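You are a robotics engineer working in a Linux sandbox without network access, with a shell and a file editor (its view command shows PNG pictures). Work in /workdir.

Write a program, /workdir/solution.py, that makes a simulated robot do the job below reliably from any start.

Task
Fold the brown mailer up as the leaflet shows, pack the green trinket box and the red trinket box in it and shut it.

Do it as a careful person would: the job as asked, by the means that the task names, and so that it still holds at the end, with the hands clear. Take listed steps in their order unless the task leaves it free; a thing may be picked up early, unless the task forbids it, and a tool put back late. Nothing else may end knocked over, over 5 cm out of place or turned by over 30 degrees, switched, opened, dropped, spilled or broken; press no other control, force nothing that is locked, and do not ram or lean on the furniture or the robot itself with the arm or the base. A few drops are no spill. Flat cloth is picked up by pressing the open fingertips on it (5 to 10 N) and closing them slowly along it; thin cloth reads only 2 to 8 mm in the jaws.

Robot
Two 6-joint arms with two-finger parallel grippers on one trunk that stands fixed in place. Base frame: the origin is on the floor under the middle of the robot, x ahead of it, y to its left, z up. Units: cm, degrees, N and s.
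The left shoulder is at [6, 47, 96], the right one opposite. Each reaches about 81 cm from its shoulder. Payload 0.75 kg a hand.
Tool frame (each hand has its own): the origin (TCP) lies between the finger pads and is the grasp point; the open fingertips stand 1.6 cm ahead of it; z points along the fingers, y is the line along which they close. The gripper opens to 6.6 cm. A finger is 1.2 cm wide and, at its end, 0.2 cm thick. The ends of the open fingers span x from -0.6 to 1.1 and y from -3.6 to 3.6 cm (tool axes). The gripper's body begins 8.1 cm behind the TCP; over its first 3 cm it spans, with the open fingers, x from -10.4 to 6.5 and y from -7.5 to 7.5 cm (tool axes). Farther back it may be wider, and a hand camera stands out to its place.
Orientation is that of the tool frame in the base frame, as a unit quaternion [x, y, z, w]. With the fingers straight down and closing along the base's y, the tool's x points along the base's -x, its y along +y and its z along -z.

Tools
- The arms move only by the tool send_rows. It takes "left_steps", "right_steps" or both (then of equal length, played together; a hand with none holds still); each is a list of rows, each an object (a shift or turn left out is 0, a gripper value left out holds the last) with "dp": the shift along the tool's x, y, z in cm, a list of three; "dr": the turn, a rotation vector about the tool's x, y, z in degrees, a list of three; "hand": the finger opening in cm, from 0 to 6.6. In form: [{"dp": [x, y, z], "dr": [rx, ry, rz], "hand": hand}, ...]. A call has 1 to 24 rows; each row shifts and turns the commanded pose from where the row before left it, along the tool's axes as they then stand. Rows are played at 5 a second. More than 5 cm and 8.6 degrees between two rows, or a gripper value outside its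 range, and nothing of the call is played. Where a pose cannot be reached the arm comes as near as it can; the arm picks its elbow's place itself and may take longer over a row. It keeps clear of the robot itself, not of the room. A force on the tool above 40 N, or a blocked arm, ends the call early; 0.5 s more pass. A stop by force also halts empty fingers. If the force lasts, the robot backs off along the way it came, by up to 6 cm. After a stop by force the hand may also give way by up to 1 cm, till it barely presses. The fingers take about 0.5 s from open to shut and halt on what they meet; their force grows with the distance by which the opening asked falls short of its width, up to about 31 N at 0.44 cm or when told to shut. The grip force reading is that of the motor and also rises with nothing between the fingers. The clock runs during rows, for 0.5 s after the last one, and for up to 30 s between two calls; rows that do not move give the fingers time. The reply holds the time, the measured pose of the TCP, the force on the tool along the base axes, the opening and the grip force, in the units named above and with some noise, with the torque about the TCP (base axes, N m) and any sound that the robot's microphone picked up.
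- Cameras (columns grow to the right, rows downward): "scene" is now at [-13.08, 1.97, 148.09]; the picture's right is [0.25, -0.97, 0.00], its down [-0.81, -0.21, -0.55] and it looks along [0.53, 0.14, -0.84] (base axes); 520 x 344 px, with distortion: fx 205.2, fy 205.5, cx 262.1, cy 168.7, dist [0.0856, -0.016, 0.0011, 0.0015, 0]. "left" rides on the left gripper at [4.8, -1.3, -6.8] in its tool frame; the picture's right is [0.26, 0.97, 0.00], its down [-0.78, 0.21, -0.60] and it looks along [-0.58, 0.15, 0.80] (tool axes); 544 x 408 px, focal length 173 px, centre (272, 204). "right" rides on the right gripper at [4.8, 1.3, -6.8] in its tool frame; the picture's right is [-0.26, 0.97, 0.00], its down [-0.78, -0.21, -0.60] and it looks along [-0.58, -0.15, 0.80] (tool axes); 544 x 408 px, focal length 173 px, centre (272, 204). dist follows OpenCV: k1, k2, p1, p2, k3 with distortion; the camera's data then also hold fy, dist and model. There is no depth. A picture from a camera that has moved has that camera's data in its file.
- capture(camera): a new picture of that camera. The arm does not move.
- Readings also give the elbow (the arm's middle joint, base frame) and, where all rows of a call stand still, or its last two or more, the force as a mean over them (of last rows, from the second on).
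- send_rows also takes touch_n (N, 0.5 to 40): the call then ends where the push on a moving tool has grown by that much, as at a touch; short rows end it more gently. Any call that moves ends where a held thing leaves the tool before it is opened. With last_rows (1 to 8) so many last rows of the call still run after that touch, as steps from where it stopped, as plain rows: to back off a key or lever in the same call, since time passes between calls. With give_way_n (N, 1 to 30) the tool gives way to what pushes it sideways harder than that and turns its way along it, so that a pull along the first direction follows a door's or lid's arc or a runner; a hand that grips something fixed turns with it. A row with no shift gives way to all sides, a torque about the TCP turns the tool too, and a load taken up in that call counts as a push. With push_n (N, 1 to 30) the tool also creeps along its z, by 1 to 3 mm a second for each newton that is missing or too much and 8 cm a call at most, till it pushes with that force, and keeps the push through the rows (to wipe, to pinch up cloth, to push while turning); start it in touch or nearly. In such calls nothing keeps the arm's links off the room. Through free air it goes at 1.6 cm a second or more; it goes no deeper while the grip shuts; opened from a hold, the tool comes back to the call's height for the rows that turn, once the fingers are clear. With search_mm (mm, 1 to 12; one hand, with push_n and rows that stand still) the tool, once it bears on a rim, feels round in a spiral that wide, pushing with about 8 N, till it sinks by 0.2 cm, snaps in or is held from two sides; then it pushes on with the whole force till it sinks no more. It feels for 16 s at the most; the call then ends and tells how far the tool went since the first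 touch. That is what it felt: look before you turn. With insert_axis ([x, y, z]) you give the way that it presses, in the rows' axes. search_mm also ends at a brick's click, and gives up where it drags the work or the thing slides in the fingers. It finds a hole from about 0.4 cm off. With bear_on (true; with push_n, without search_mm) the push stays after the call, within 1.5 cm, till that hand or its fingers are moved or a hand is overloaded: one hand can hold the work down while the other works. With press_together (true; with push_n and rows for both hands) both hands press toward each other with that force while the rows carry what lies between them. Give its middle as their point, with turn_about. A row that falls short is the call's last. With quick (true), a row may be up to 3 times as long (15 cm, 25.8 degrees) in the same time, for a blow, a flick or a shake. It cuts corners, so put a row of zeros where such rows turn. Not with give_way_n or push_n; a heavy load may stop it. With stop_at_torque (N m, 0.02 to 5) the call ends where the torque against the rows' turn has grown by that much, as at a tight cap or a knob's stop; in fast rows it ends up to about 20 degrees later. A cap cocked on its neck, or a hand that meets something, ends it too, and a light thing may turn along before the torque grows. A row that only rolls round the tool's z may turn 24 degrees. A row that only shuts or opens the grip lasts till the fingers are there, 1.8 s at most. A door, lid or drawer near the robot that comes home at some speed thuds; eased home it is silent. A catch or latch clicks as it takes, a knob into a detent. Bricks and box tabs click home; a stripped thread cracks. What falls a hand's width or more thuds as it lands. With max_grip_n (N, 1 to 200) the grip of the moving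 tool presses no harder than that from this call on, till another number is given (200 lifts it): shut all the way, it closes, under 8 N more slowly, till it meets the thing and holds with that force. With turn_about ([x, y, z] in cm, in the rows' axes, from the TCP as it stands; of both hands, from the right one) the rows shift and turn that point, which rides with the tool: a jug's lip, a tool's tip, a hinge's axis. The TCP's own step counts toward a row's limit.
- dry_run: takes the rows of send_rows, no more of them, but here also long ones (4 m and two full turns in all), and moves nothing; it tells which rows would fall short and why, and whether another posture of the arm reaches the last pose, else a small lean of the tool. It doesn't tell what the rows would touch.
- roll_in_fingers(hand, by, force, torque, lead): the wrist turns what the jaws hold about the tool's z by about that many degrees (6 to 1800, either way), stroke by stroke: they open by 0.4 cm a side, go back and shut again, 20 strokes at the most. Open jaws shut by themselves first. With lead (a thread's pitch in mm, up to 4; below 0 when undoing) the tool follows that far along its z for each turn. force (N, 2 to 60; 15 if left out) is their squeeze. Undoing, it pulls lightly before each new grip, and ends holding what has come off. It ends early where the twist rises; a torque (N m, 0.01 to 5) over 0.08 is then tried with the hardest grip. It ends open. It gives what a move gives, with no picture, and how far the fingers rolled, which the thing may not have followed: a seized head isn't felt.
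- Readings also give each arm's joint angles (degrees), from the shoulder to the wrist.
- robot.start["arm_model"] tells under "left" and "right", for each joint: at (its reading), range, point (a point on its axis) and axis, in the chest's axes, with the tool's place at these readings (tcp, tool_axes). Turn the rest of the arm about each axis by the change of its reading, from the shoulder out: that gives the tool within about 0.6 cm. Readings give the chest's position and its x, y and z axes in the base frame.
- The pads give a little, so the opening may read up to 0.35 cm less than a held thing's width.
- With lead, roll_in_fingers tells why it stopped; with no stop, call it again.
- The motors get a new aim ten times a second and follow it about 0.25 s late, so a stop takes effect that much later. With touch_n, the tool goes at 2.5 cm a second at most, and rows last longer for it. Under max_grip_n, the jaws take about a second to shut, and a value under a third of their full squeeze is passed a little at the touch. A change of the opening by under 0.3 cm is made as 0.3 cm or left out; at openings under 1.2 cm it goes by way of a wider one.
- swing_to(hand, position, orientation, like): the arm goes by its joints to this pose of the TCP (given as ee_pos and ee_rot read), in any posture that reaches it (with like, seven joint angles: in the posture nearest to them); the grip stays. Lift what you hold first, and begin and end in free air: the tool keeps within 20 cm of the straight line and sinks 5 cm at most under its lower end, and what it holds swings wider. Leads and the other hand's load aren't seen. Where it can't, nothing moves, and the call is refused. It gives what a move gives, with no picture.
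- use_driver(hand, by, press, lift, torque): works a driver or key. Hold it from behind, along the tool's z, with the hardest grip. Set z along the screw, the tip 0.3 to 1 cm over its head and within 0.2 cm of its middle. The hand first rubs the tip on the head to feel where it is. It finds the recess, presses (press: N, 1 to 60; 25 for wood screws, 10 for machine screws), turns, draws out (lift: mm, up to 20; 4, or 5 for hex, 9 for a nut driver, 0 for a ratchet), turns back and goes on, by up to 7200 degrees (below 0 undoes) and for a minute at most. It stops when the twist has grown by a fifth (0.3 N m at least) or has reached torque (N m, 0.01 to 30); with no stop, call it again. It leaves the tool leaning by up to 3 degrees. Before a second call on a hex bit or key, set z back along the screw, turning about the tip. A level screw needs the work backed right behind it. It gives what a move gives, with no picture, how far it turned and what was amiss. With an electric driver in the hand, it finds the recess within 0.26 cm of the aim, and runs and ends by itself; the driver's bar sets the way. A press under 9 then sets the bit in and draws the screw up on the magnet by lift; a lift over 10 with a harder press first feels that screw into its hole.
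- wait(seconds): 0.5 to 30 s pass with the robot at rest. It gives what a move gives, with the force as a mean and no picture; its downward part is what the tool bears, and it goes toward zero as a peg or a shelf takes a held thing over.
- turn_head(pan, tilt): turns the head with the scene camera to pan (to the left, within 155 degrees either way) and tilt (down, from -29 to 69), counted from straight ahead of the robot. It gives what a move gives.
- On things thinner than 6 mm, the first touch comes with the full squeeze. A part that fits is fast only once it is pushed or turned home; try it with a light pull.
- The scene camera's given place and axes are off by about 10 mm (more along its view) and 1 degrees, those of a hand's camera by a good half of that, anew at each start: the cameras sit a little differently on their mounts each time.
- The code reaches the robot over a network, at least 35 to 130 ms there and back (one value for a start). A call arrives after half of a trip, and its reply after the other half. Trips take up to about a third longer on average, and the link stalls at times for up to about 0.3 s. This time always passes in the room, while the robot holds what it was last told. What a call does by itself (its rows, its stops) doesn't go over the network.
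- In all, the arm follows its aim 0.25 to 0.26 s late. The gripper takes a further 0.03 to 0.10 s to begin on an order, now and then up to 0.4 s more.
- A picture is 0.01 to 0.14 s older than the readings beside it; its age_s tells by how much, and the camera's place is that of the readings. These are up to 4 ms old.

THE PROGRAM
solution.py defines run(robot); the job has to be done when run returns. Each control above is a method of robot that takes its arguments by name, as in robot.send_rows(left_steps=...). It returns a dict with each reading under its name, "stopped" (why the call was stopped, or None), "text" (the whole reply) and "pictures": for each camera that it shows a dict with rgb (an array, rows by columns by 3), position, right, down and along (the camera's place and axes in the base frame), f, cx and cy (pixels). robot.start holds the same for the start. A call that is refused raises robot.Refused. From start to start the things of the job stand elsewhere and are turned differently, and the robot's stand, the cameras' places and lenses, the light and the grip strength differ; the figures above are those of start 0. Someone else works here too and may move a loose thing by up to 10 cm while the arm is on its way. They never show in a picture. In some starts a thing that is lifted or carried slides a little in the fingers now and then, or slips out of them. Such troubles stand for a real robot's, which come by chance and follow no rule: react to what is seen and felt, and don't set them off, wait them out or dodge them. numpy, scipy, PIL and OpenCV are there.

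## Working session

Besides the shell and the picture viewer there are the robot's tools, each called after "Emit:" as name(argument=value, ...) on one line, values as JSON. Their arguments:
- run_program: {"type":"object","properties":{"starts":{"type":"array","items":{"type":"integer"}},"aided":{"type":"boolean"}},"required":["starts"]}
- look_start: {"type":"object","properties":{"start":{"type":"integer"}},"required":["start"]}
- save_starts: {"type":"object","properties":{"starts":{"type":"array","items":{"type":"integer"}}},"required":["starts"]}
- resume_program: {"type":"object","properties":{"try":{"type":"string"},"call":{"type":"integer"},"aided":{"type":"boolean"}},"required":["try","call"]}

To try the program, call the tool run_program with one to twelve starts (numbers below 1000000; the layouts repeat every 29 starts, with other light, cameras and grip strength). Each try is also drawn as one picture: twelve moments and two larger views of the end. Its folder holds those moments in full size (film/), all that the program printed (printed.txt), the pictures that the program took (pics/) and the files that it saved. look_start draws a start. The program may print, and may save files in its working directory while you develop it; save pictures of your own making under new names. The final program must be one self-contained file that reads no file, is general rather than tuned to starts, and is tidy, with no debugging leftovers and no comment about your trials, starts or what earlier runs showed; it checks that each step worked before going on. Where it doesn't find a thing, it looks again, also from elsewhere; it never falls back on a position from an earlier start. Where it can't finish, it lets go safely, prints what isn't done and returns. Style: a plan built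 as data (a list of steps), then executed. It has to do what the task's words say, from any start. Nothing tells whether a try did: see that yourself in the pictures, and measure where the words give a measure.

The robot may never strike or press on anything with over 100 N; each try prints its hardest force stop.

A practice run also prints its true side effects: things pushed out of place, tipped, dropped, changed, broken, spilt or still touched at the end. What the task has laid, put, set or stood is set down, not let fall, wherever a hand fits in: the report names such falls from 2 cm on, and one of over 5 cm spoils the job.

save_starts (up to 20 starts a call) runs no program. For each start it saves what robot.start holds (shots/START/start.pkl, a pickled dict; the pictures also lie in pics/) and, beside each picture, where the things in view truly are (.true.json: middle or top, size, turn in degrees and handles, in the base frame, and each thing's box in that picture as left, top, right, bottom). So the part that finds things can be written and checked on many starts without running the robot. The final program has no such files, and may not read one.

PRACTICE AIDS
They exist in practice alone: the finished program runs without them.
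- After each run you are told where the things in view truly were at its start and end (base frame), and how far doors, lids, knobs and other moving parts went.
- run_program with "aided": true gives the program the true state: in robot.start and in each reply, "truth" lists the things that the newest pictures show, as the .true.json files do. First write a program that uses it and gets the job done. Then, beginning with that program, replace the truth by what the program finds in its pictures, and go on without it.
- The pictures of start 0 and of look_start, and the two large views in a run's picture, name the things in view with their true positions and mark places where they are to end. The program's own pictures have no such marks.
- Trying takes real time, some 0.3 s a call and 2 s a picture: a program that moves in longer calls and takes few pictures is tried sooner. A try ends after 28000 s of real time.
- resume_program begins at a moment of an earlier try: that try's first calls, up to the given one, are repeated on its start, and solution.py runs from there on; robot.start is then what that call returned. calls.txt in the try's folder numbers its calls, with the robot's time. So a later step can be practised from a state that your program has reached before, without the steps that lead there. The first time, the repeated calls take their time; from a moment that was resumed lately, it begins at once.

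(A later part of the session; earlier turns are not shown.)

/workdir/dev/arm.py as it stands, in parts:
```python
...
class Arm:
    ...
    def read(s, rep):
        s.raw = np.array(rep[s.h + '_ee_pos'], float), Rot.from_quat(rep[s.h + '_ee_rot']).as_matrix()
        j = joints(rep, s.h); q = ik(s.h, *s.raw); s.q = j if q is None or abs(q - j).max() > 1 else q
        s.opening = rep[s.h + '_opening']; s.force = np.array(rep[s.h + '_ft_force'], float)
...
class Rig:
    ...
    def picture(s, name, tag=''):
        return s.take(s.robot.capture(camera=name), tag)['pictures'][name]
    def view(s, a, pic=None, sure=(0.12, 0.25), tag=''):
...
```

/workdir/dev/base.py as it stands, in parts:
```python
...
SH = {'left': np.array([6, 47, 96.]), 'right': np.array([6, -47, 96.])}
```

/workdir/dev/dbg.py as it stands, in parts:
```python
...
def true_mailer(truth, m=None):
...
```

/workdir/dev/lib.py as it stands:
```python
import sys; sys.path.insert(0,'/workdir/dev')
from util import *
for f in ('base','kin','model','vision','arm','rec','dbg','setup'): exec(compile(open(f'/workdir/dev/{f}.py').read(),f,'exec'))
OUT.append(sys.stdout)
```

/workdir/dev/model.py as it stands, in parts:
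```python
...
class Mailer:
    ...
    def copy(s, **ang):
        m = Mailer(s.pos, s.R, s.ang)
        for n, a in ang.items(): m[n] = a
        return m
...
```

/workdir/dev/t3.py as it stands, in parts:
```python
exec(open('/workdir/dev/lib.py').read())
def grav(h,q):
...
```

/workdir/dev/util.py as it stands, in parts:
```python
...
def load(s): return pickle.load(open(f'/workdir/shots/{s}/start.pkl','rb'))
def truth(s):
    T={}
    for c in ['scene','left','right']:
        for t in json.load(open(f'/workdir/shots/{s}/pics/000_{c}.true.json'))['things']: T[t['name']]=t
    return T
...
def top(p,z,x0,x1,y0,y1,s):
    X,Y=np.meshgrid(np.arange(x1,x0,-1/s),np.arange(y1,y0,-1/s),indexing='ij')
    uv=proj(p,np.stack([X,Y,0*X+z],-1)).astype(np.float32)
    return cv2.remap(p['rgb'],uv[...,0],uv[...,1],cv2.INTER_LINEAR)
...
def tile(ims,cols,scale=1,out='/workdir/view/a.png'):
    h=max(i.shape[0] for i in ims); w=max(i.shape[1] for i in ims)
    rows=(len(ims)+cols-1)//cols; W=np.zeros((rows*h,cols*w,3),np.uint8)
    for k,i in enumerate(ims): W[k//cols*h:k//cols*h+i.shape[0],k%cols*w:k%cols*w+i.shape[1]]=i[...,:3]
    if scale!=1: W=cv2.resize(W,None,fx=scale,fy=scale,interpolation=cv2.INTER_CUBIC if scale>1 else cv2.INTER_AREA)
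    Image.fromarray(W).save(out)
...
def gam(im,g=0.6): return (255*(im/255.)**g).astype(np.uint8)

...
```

```bash
cd /workdir; cat runs/009_start4/out.txt
```

```text
press r #4 tip [-2.64 -0.27  0.63] err [ 0.36 -0.27  0.05] F [-6.  4. 14.] o0.00  | [36.8, 13.6, 74.1] -76.0 t0
edge -19.57 brown mailer
near 90 l #14 tip [-17.9    0.04   1.2 ] err [0.12 0.04 0.24] F [-1.  0. -3.] o4.00  | [36.8, 13.5, 74.1] -76.0 t0
[2.15 0.   0.26]
land l #15 tip [-17.91   0.03   0.38] err [0.11 0.03 0.01] F [-2. -1.  7.] o4.00  | [36.8, 13.5, 74.1] -76.0 t0
z0 0.11391530107363224
unload l #17 tip [-17.79   0.06   0.52] err [0.23 0.06 0.11] F [-0. -0. -2.] o4.00  | [36.8, 13.5, 74.1] -76.0 t0
slide l #18 tip [-17.45   0.07   0.6 ] err [0.16 0.07 0.19] F [-4. -2.  2.] o4.03  | [36.8, 13.5, 74.1] -76.0 t0
push l #19 tip [-17.27   0.02   0.63] err [0.35 0.02 0.22] F [-8. -1.  1.] o4.13  | [36.9, 13.4, 74.1] -76.0 t0
arc2 l #21 tip [-17.28   0.01   0.64] err [0.33 0.01 0.08] F [-6.  0. -2.] o4.11  | [36.9, 13.4, 74.1] -76.0 t0
arc4 l #22 tip [-17.23   0.03   0.74] err [ 0.38  0.03 -0.01] F [-6. -0. -4.] o4.08  | [36.9, 13.4, 74.1] -76.0 t0
arc7 l #23 tip [-17.22   0.02   1.  ] err [ 0.36  0.02 -0.02] F [-5.  1. -3.] o4.08 li=1 lt=1 | [36.9, 13.4, 74.1] -76.0 t0
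arc12 l #24 tip [-17.19   0.01   1.53] err [0.31 0.01 0.05] F [-4.  1. -4.] o4.08 li=2 lo=2 lt=2 | [36.9, 13.4, 74.1] -76.0 t0
arc20 l #25 tip [-17.07   0.     2.26] err [0.22 0.   0.07] F [-5.  1. -3.] o4.06 li=4 lo=4 lt=4 | [36.9, 13.4, 74.1] -76.0 t0
arc30 l #26 tip [-16.84  -0.01   2.96] err [ 0.07 -0.01 -0.07] F [-5.  0. -3.] o4.08 li=7 lo=5 lt=8 | [36.9, 13.4, 74.1] -76.0 t0
arc45 l #27 tip [-16.28  -0.03   3.98] err [-0.22 -0.03 -0.15] F [-7.  1. -2.] o4.08 li=14 lo=5 lt=14 | [36.9, 13.4, 74.1] -76.0 t0
 r #28 tip [-2.52 -0.25  0.63] err [ 0.48 -0.25  0.05] F [-2. -0. 16.] o0.00 li=14 lo=5 lt=14 | [36.9, 13.4, 74.1] -76.0 t0
back l #29 tip [-19.72  -0.     4.41] err [ 0.13 -0.    0.15] F [ 3.  3. -2.] o4.00 lo=1 lt=-1 | [36.9, 13.4, 74.1] -76.0 t0
edge -19.351196459932606 brown mailer
near 70 l #33 tip [-17.89  -0.     1.38] err [ 0.02 -0.   -0.06] F [-1. -1.  2.] o4.00 lo=1 lt=-1 | [36.9, 13.4, 74.1] -76.0 t0
[2.04 0.   0.74]
land l #34 tip [-17.84  -0.04   0.9 ] err [ 0.08 -0.04  0.06] F [-7. -5. 15.] o4.03 lo=1 lt=-1 | [36.9, 13.4, 74.1] -76.0 t0
z0 0.16224764103341727
unload l #36 tip [-17.73   0.07   1.03] err [0.18 0.07 0.1 ] F [-0.  0. -1.] o4.00 lo=1 lt=-1 | [36.9, 13.4, 74.1] -76.0 t0
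slide l #37 tip [-17.37   0.11   1.11] err [0.14 0.11 0.18] F [-5. -3.  1.] o4.03 lo=1 lt=-1 | [36.9, 13.4, 74.1] -76.0 t0
push l #38 tip [-17.28   0.07   1.15] err [0.24 0.07 0.22] F [-10.  -0.   1.] o4.13 lo=1 | [36.9, 13.4, 74.1] -76.0 t0
arc2 l #40 tip [-17.22   0.09   1.18] err [0.29 0.09 0.09] F [-7.  1. -1.] o4.13 lo=1 | [36.9, 13.4, 74.1] -76.0 t0
arc4 l #41 tip [-17.24   0.09   1.23] err [ 0.26  0.09 -0.05] F [-8.  2. -3.] o4.13 lo=1 | [36.9, 13.3, 74.1] -76.0 t0
arc7 l #42 tip [-17.22   0.09   1.51] err [ 0.25  0.09 -0.04] F [-7.  1. -3.] o4.11 li=1 lo=1 lt=2 | [36.9, 13.3, 74.1] -76.0 t0
arc12 l #43 tip [-17.21   0.07   2.05] err [0.19 0.07 0.05] F [-6. -0. -2.] o4.08 li=3 lo=2 lt=3 | [36.9, 13.3, 74.1] -76.0 t0
arc20 l #44 tip [-16.41  -0.3    2.87] err [ 0.78 -0.3   0.15] F [-0.  0. -2.] o4.00  | [36.9, 13.3, 74.1] -76.0 t0
arc30 l #45 tip [-16.13  -0.23   3.68] err [ 0.67 -0.23  0.12] F [-0. -0. -4.] o4.00  | [36.9, 13.3, 74.1] -76.0 t0
arc45 l #46 tip [-15.53  -0.26   4.73] err [ 0.43 -0.26  0.07] F [-1.  0. -3.] o4.00  | [36.9, 13.3, 74.1] -76.0 t0
 r #47 tip [-2.47 -0.27  0.61] err [ 0.53 -0.27  0.03] F [-1.  1. 16.] o0.00  | [36.9, 13.3, 74.1] -76.0 t0
back l #48 tip [-19.67  -0.08   4.87] err [ 0.29 -0.08  0.13] F [ 2.  2. -2.] o4.00  | [36.9, 13.3, 74.1] -76.0 t0
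edge -19.254455475902805 brown mailer
near 90 l #53 tip [-17.72   0.04   0.96] err [-0.01  0.04 -0.  ] F [ 0. -1. -4.] o4.00  | [36.9, 13.3, 74.1] -76.0 t0
[2.15 0.   0.26]
land l #54 tip [-17.73   0.1    0.38] err [-0.03  0.1   0.02] F [-1. -1.  7.] o4.00  | [36.9, 13.3, 74.1] -76.0 t0
z0 0.11657012454408289
unload l #56 tip [-17.6    0.11   0.51] err [0.1  0.11 0.1 ] F [-0. -1. -3.] o4.00  | [36.9, 13.3, 74.1] -76.0 t0
slide l #57 tip [-17.25   0.22   0.56] err [0.05 0.22 0.15] F [-4. -2.  1.] o4.03  | [36.9, 13.3, 74.1] -76.0 t0
push l #58 tip [-16.9    0.29   0.59] err [0.4  0.29 0.18] F [-7.  2. -3.] o4.16  | [37.0, 13.1, 74.1] -76.0 t0
arc2 l #60 tip [-16.87   0.28   0.6 ] err [0.43 0.28 0.04] F [-9.  3. -3.] o4.16  | [37.0, 13.1, 74.1] -76.0 t0
arc4 l #61 tip [-16.85   0.29   0.78] err [0.44 0.29 0.03] F [-10.   3.  -4.] o4.19 lo=2 | [37.0, 13.1, 74.1] -76.0 t0
arc7 l #62 tip [-16.85   0.28   1.  ] err [ 0.41  0.28 -0.03] F [-10.   3.  -3.] o4.16 lo=3 | [37.0, 13.1, 74.1] -76.0 t0
arc12 l #63 tip [-16.82   0.26   1.59] err [0.36 0.26 0.11] F [-10.   4.  -2.] o4.13 li=3 lo=3 lt=3 | [37.0, 13.1, 74.1] -76.0 t0
arc20 l #64 tip [-16.67   0.27   2.29] err [0.31 0.27 0.09] F [-10.   2.  -2.] o4.13 li=7 lo=2 lt=8 | [37.1, 13.1, 74.1] -76.0 t0
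arc30 l #65 tip [-16.32   0.22   3.14] err [0.27 0.22 0.11] F [-9.  3. -0.] o4.11 li=13 lo=2 lt=13 | [37.1, 13.1, 74.1] -76.0 t0
arc45 l #66 tip [-15.52   0.21   4.18] err [0.23 0.21 0.05] F [-6.  3.  0.] o4.08 li=17 lt=26 | [37.1, 13.1, 74.1] -76.0 t0
 r #67 tip [-2.25 -0.19  0.6 ] err [ 0.75 -0.19  0.02] F [ 2. -2. 17.] o0.00 li=17 lt=26 | [37.1, 13.1, 74.1] -76.0 t0
back l #68 tip [-19.88   0.07   4.39] err [-0.04  0.07  0.13] F [ 3.  1. -2.] o4.00 li=1 lt=6 | [37.1, 13.1, 74.1] -76.0 t0
```

```bash
cd /workdir
cat > dev/t4.py <<'EOF'
exec(open('/workdir/dev/lib.py').read())
ims=[]
for s in range(29):
    st=load(s); p=st['pictures']['scene']
    im=gam(top(p,74,5,85,-35,60,3)).copy()
    T=truth(s); m=true_mailer(list(T.values()))
    px=lambda q:(int((60-q[1])*3),int((85-q[0])*3))
    for h in SH: cv2.circle(im,px(SH[h]),60*3,(255,0,0),1)
    cv2.putText(im,'%d'%s,(5,20),0,0.6,(255,255,0),2)
    ims.append(im)
    g,r=T.get('green trinket box'),T.get('red trinket box')
    print(s,m.pos[:2].round(0),round(m.yaw),'board',None if not(g and r) else ((np.array(g['centre'])+r['centre'])/2)[:2].round(0), 'rel',None if not(g and r) else (((np.array(g['centre'])+r['centre'])/2-m.pos)@m.R)[:2].round(0))
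tile(ims,6)
EOF
python3 dev/t4.py
```

```text
0 [32. 15.] -67 board [ 63. -13.] rel [38. 17.]
1 [31. 19.] -78 board [50. -0.] rel [22. 15.]
2 [30. 10.] -62 board [59. -5.] rel [26. 19.]
3 [33. 12.] -45 board [ 61. -13.] rel [36.  2.]
4 [37. 14.] -76 board [58. -8.] rel [26. 16.]
5 [41. 11.] -22 board [ 64. -17.] rel [ 32. -17.]
6 [33. 15.] -78 board [ 60. -11.] rel [30. 21.]
7 [33.  4.] -42 board [ 59. -14.] rel [31.  4.]
8 [35. 16.] -57 board [ 61. -11.] rel [37.  7.]
9 [34.  6.] -43 board [60. -7.] rel [29.  9.]
10 [26. 15.] -33 board [61.  4.] rel [35. 10.]
11 [37. 12.] -34 board [ 59. -10.] rel [30. -6.]
12 [37. 13.] -26 board [55. -8.] rel [ 25. -11.]
13 [34. 19.] -46 board [61. -7.] rel [38.  2.]
14 [35. 16.] -82 board [ 62. -10.] rel [29. 23.]
15 [28. 10.] -20 board [ 53. -10.] rel [ 30. -11.]
16 [29.  9.] -21 board [54. -5.] rel [29. -5.]
17 [29.  6.] -45 board [ 64. -12.] rel [38. 12.]
18 [42. 11.] -63 board [ 63. -14.] rel [32.  8.]
19 [32. 19.] -23 board [52. -3.] rel [ 27. -13.]
20 [30.  7.] -53 board [ 59. -10.] rel [31. 12.]
21 [36.  6.] -39 board [ 62. -14.] rel [33.  1.]
22 [31. 14.] -18 board [ 63. -12.] rel [ 38. -15.]
23 [32. 16.] -19 board [57. -7.] rel [ 31. -13.]
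24 [31.  9.] -64 board [60. -9.] rel [29. 19.]
25 [31.  8.] -23 board [56. -3.] rel [28.  0.]
26 [30. 20.] -54 board [59. -7.] rel [39.  7.]
27 [30. 14.] -66 board [52. -2.] rel [23. 13.]
28 [31. 14.] -19 board [ 56. -10.] rel [ 31. -14.]
```

View /workdir/view/a.png

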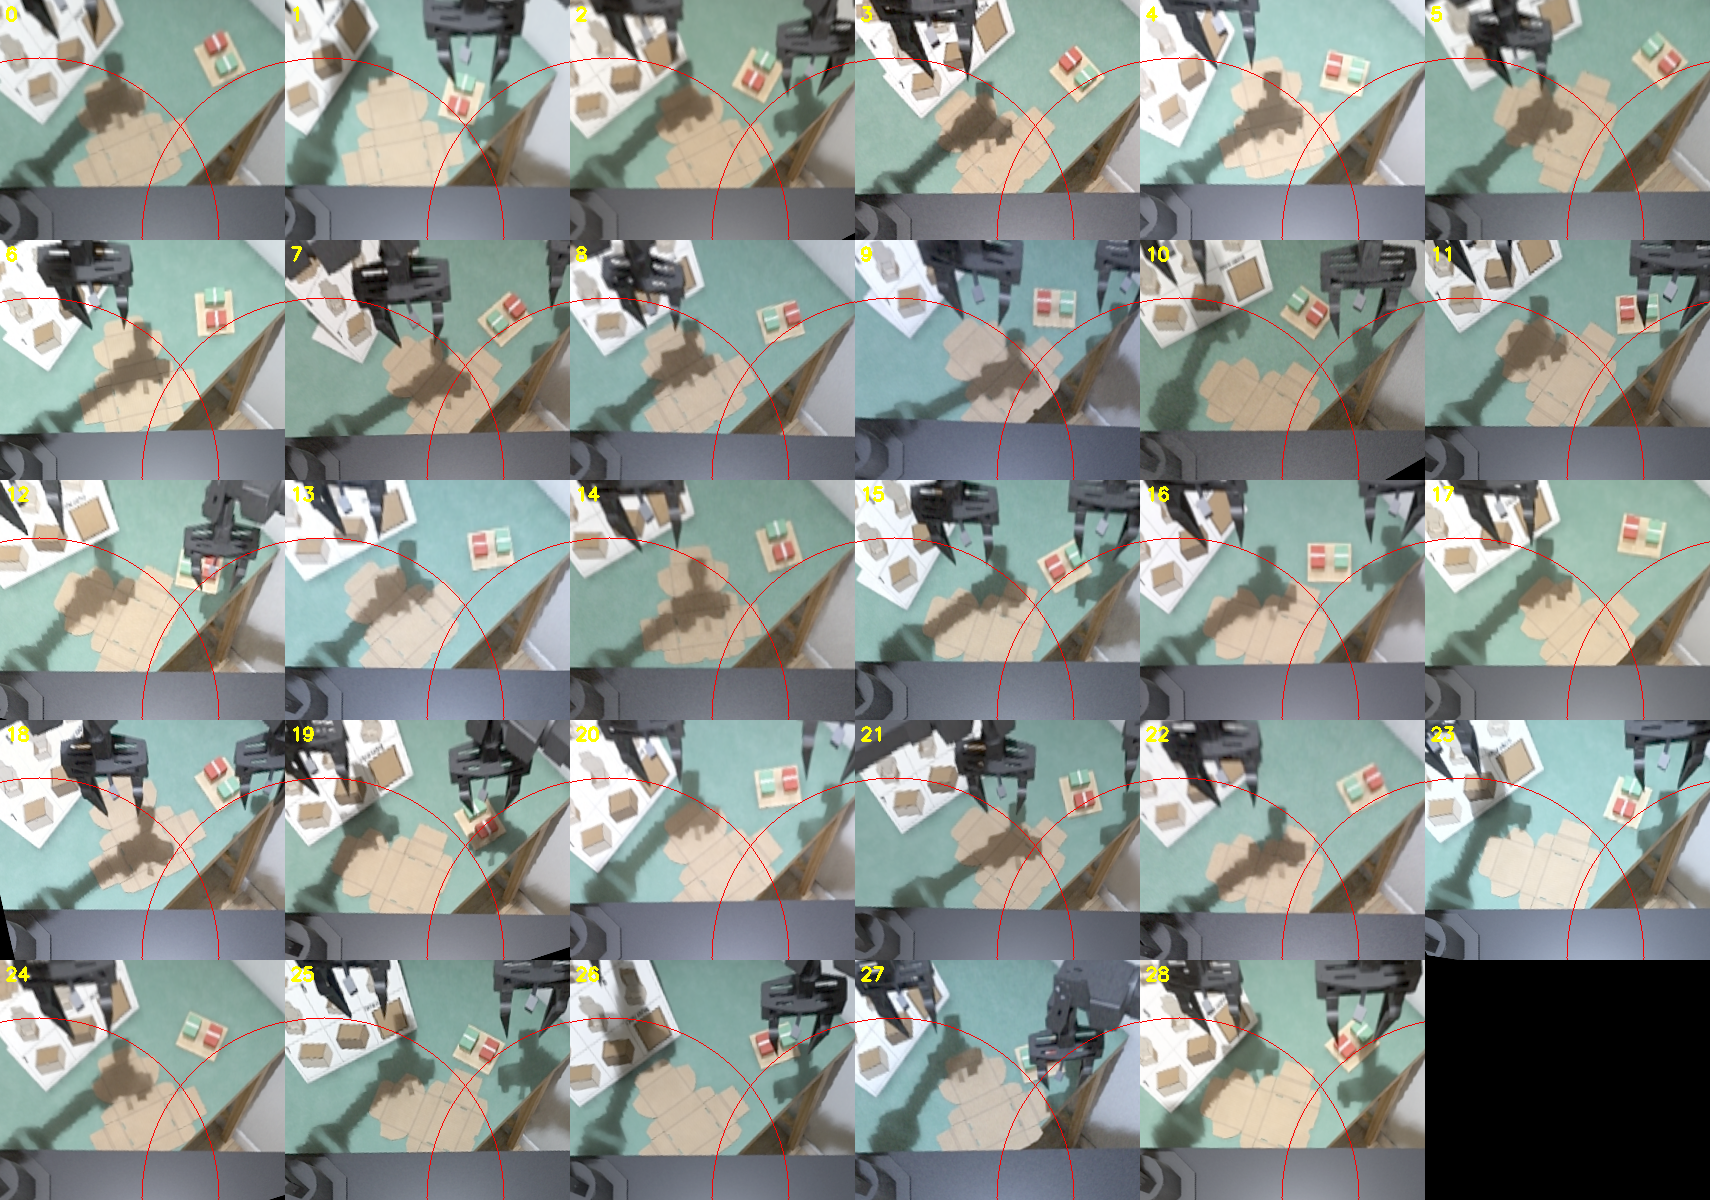

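```bash
cd /workdir; python3 -c "
exec(open('/workdir/dev/lib.py').read())
s=load(4); print(s['arm_model']['left']); print([k for k in s])
for k in range(29):
    T=truth(k); print(k,[(n,t.get('centre',t.get('top')),t.get('size'),t.get('yaw')) for n,t in T.items() if 'mailer' not in n and 'trinket' not in n])
" | cut -c1-1500 | head -12; ls view; grep -l leaflet -r shots runs --include=*.json | head -3
```

```text
{'at': [50.41, 8.7, 0.0, 82.3, 0.02, 90.19, 50.28], 'range': [[-175.0, 175.0], [-104.0, 70.0], [0.0, 0.0], [2.0, 178.0], [-175.0, 175.0], [-105.0, 126.0], [-175.0, 175.0]], 'point': [[6.0, 47.0, -4.8], [6.0, 47.0, 0.0], [6.0, 47.0, 0.0], [12.64, 38.97, 28.75], [25.39, 23.56, 28.4], [31.76, 15.85, 28.23], [31.62, 16.02, 17.76]], 'axis': [[0.0, 0.0, -1.0], [0.7706, 0.6373, 0.0], [0.0, 0.0, 0.0], [0.7706, 0.6373, 0.0], [-0.6372, 0.7705, 0.0175], [0.7706, 0.6373, -0.0003], [0.0134, -0.0158, 0.9998]], 'slides': [False, False, False, False, False, False, False], 'tcp': [31.5, 16.17, 8.26], 'tool_axes': [[-0.9999, 0.0014, 0.0127], [0.0016, 0.9999, 0.0158], [-0.0126, 0.0158, -0.9998]]}
['stopped', 'text', 'clock', 'left_ee_pos', 'left_ee_rot', 'left_ft_force', 'left_moment', 'left_opening', 'left_grip_force', 'left_joint angles', 'left_elbow', 'right_ee_pos', 'right_ee_rot', 'right_ft_force', 'right_moment', 'right_opening', 'right_grip_force', 'right_joint angles', 'right_elbow', 'chest position', 'chest axes', 'head pan, tilt', 'pictures', 'arm_model']
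0 []
1 []
2 []
3 []
4 []
5 []
6 []
7 []
8 []
9 [('goods board', [60.4, -7.0, 74.3], [14.0, 12.0, 0.6], 89.0)]
a.png
l0.png
m0.png
m12.png
m24.png
s0.png
shots/23/pics/000_scene.true.json
shots/23/pics/000_right.true.json
shots/23/pics/000_left.true.json
```

View /workdir/runs/009_start4/film.png

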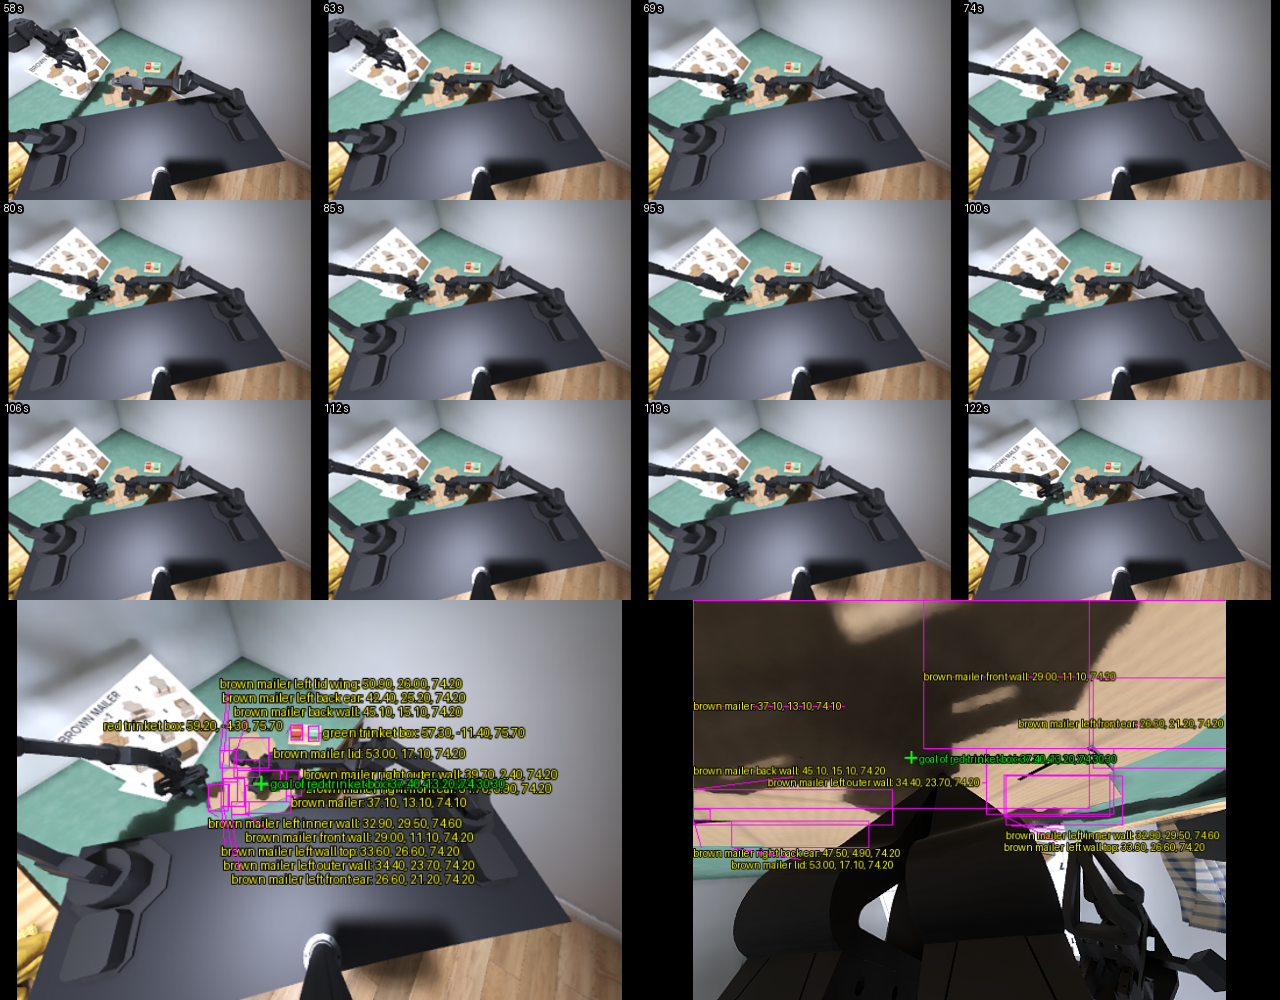

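```bash
cd /workdir; python3 -c "
exec(open('/workdir/dev/lib.py').read())
for k in range(29):
    T=truth(k)
    for n,t in T.items():
        if 'leaflet' in n: print(k,{a:b for a,b in t.items() if a!='box'})
ims=[]
for s in (0,4,7,10,13,23):
    ims.append(gam(load(s)['pictures']['scene']['rgb'][:230,60:380]))
tile(ims,3,1.6)
"
```

```text
1 {'name': 'mailer leaflet', 'centre': [61.1, 46.4, 87.3], 'size': [42.0, 19.3, 26.5], 'yaw': -34.0, 'tilt': 0, 'foot_top_z': [74.0, 100.5]}
10 {'name': 'mailer leaflet', 'centre': [67.9, 39.0, 87.3], 'size': [42.0, 19.3, 26.5], 'yaw': -62.0, 'tilt': 0, 'foot_top_z': [74.0, 100.5]}
23 {'name': 'mailer leaflet', 'centre': [63.7, 43.5, 87.3], 'size': [42.0, 19.3, 26.5], 'yaw': -55.0, 'tilt': 0, 'foot_top_z': [74.0, 100.5]}
26 {'name': 'mailer leaflet', 'centre': [58.7, 47.3, 87.3], 'size': [42.0, 19.3, 26.5], 'yaw': -54.0, 'tilt': 0, 'foot_top_z': [74.0, 100.5]}
28 {'name': 'mailer leaflet', 'centre': [55.2, 42.8, 87.3], 'size': [42.0, 19.3, 26.5], 'yaw': -44.0, 'tilt': 0, 'foot_top_z': [74.0, 100.5]}
```

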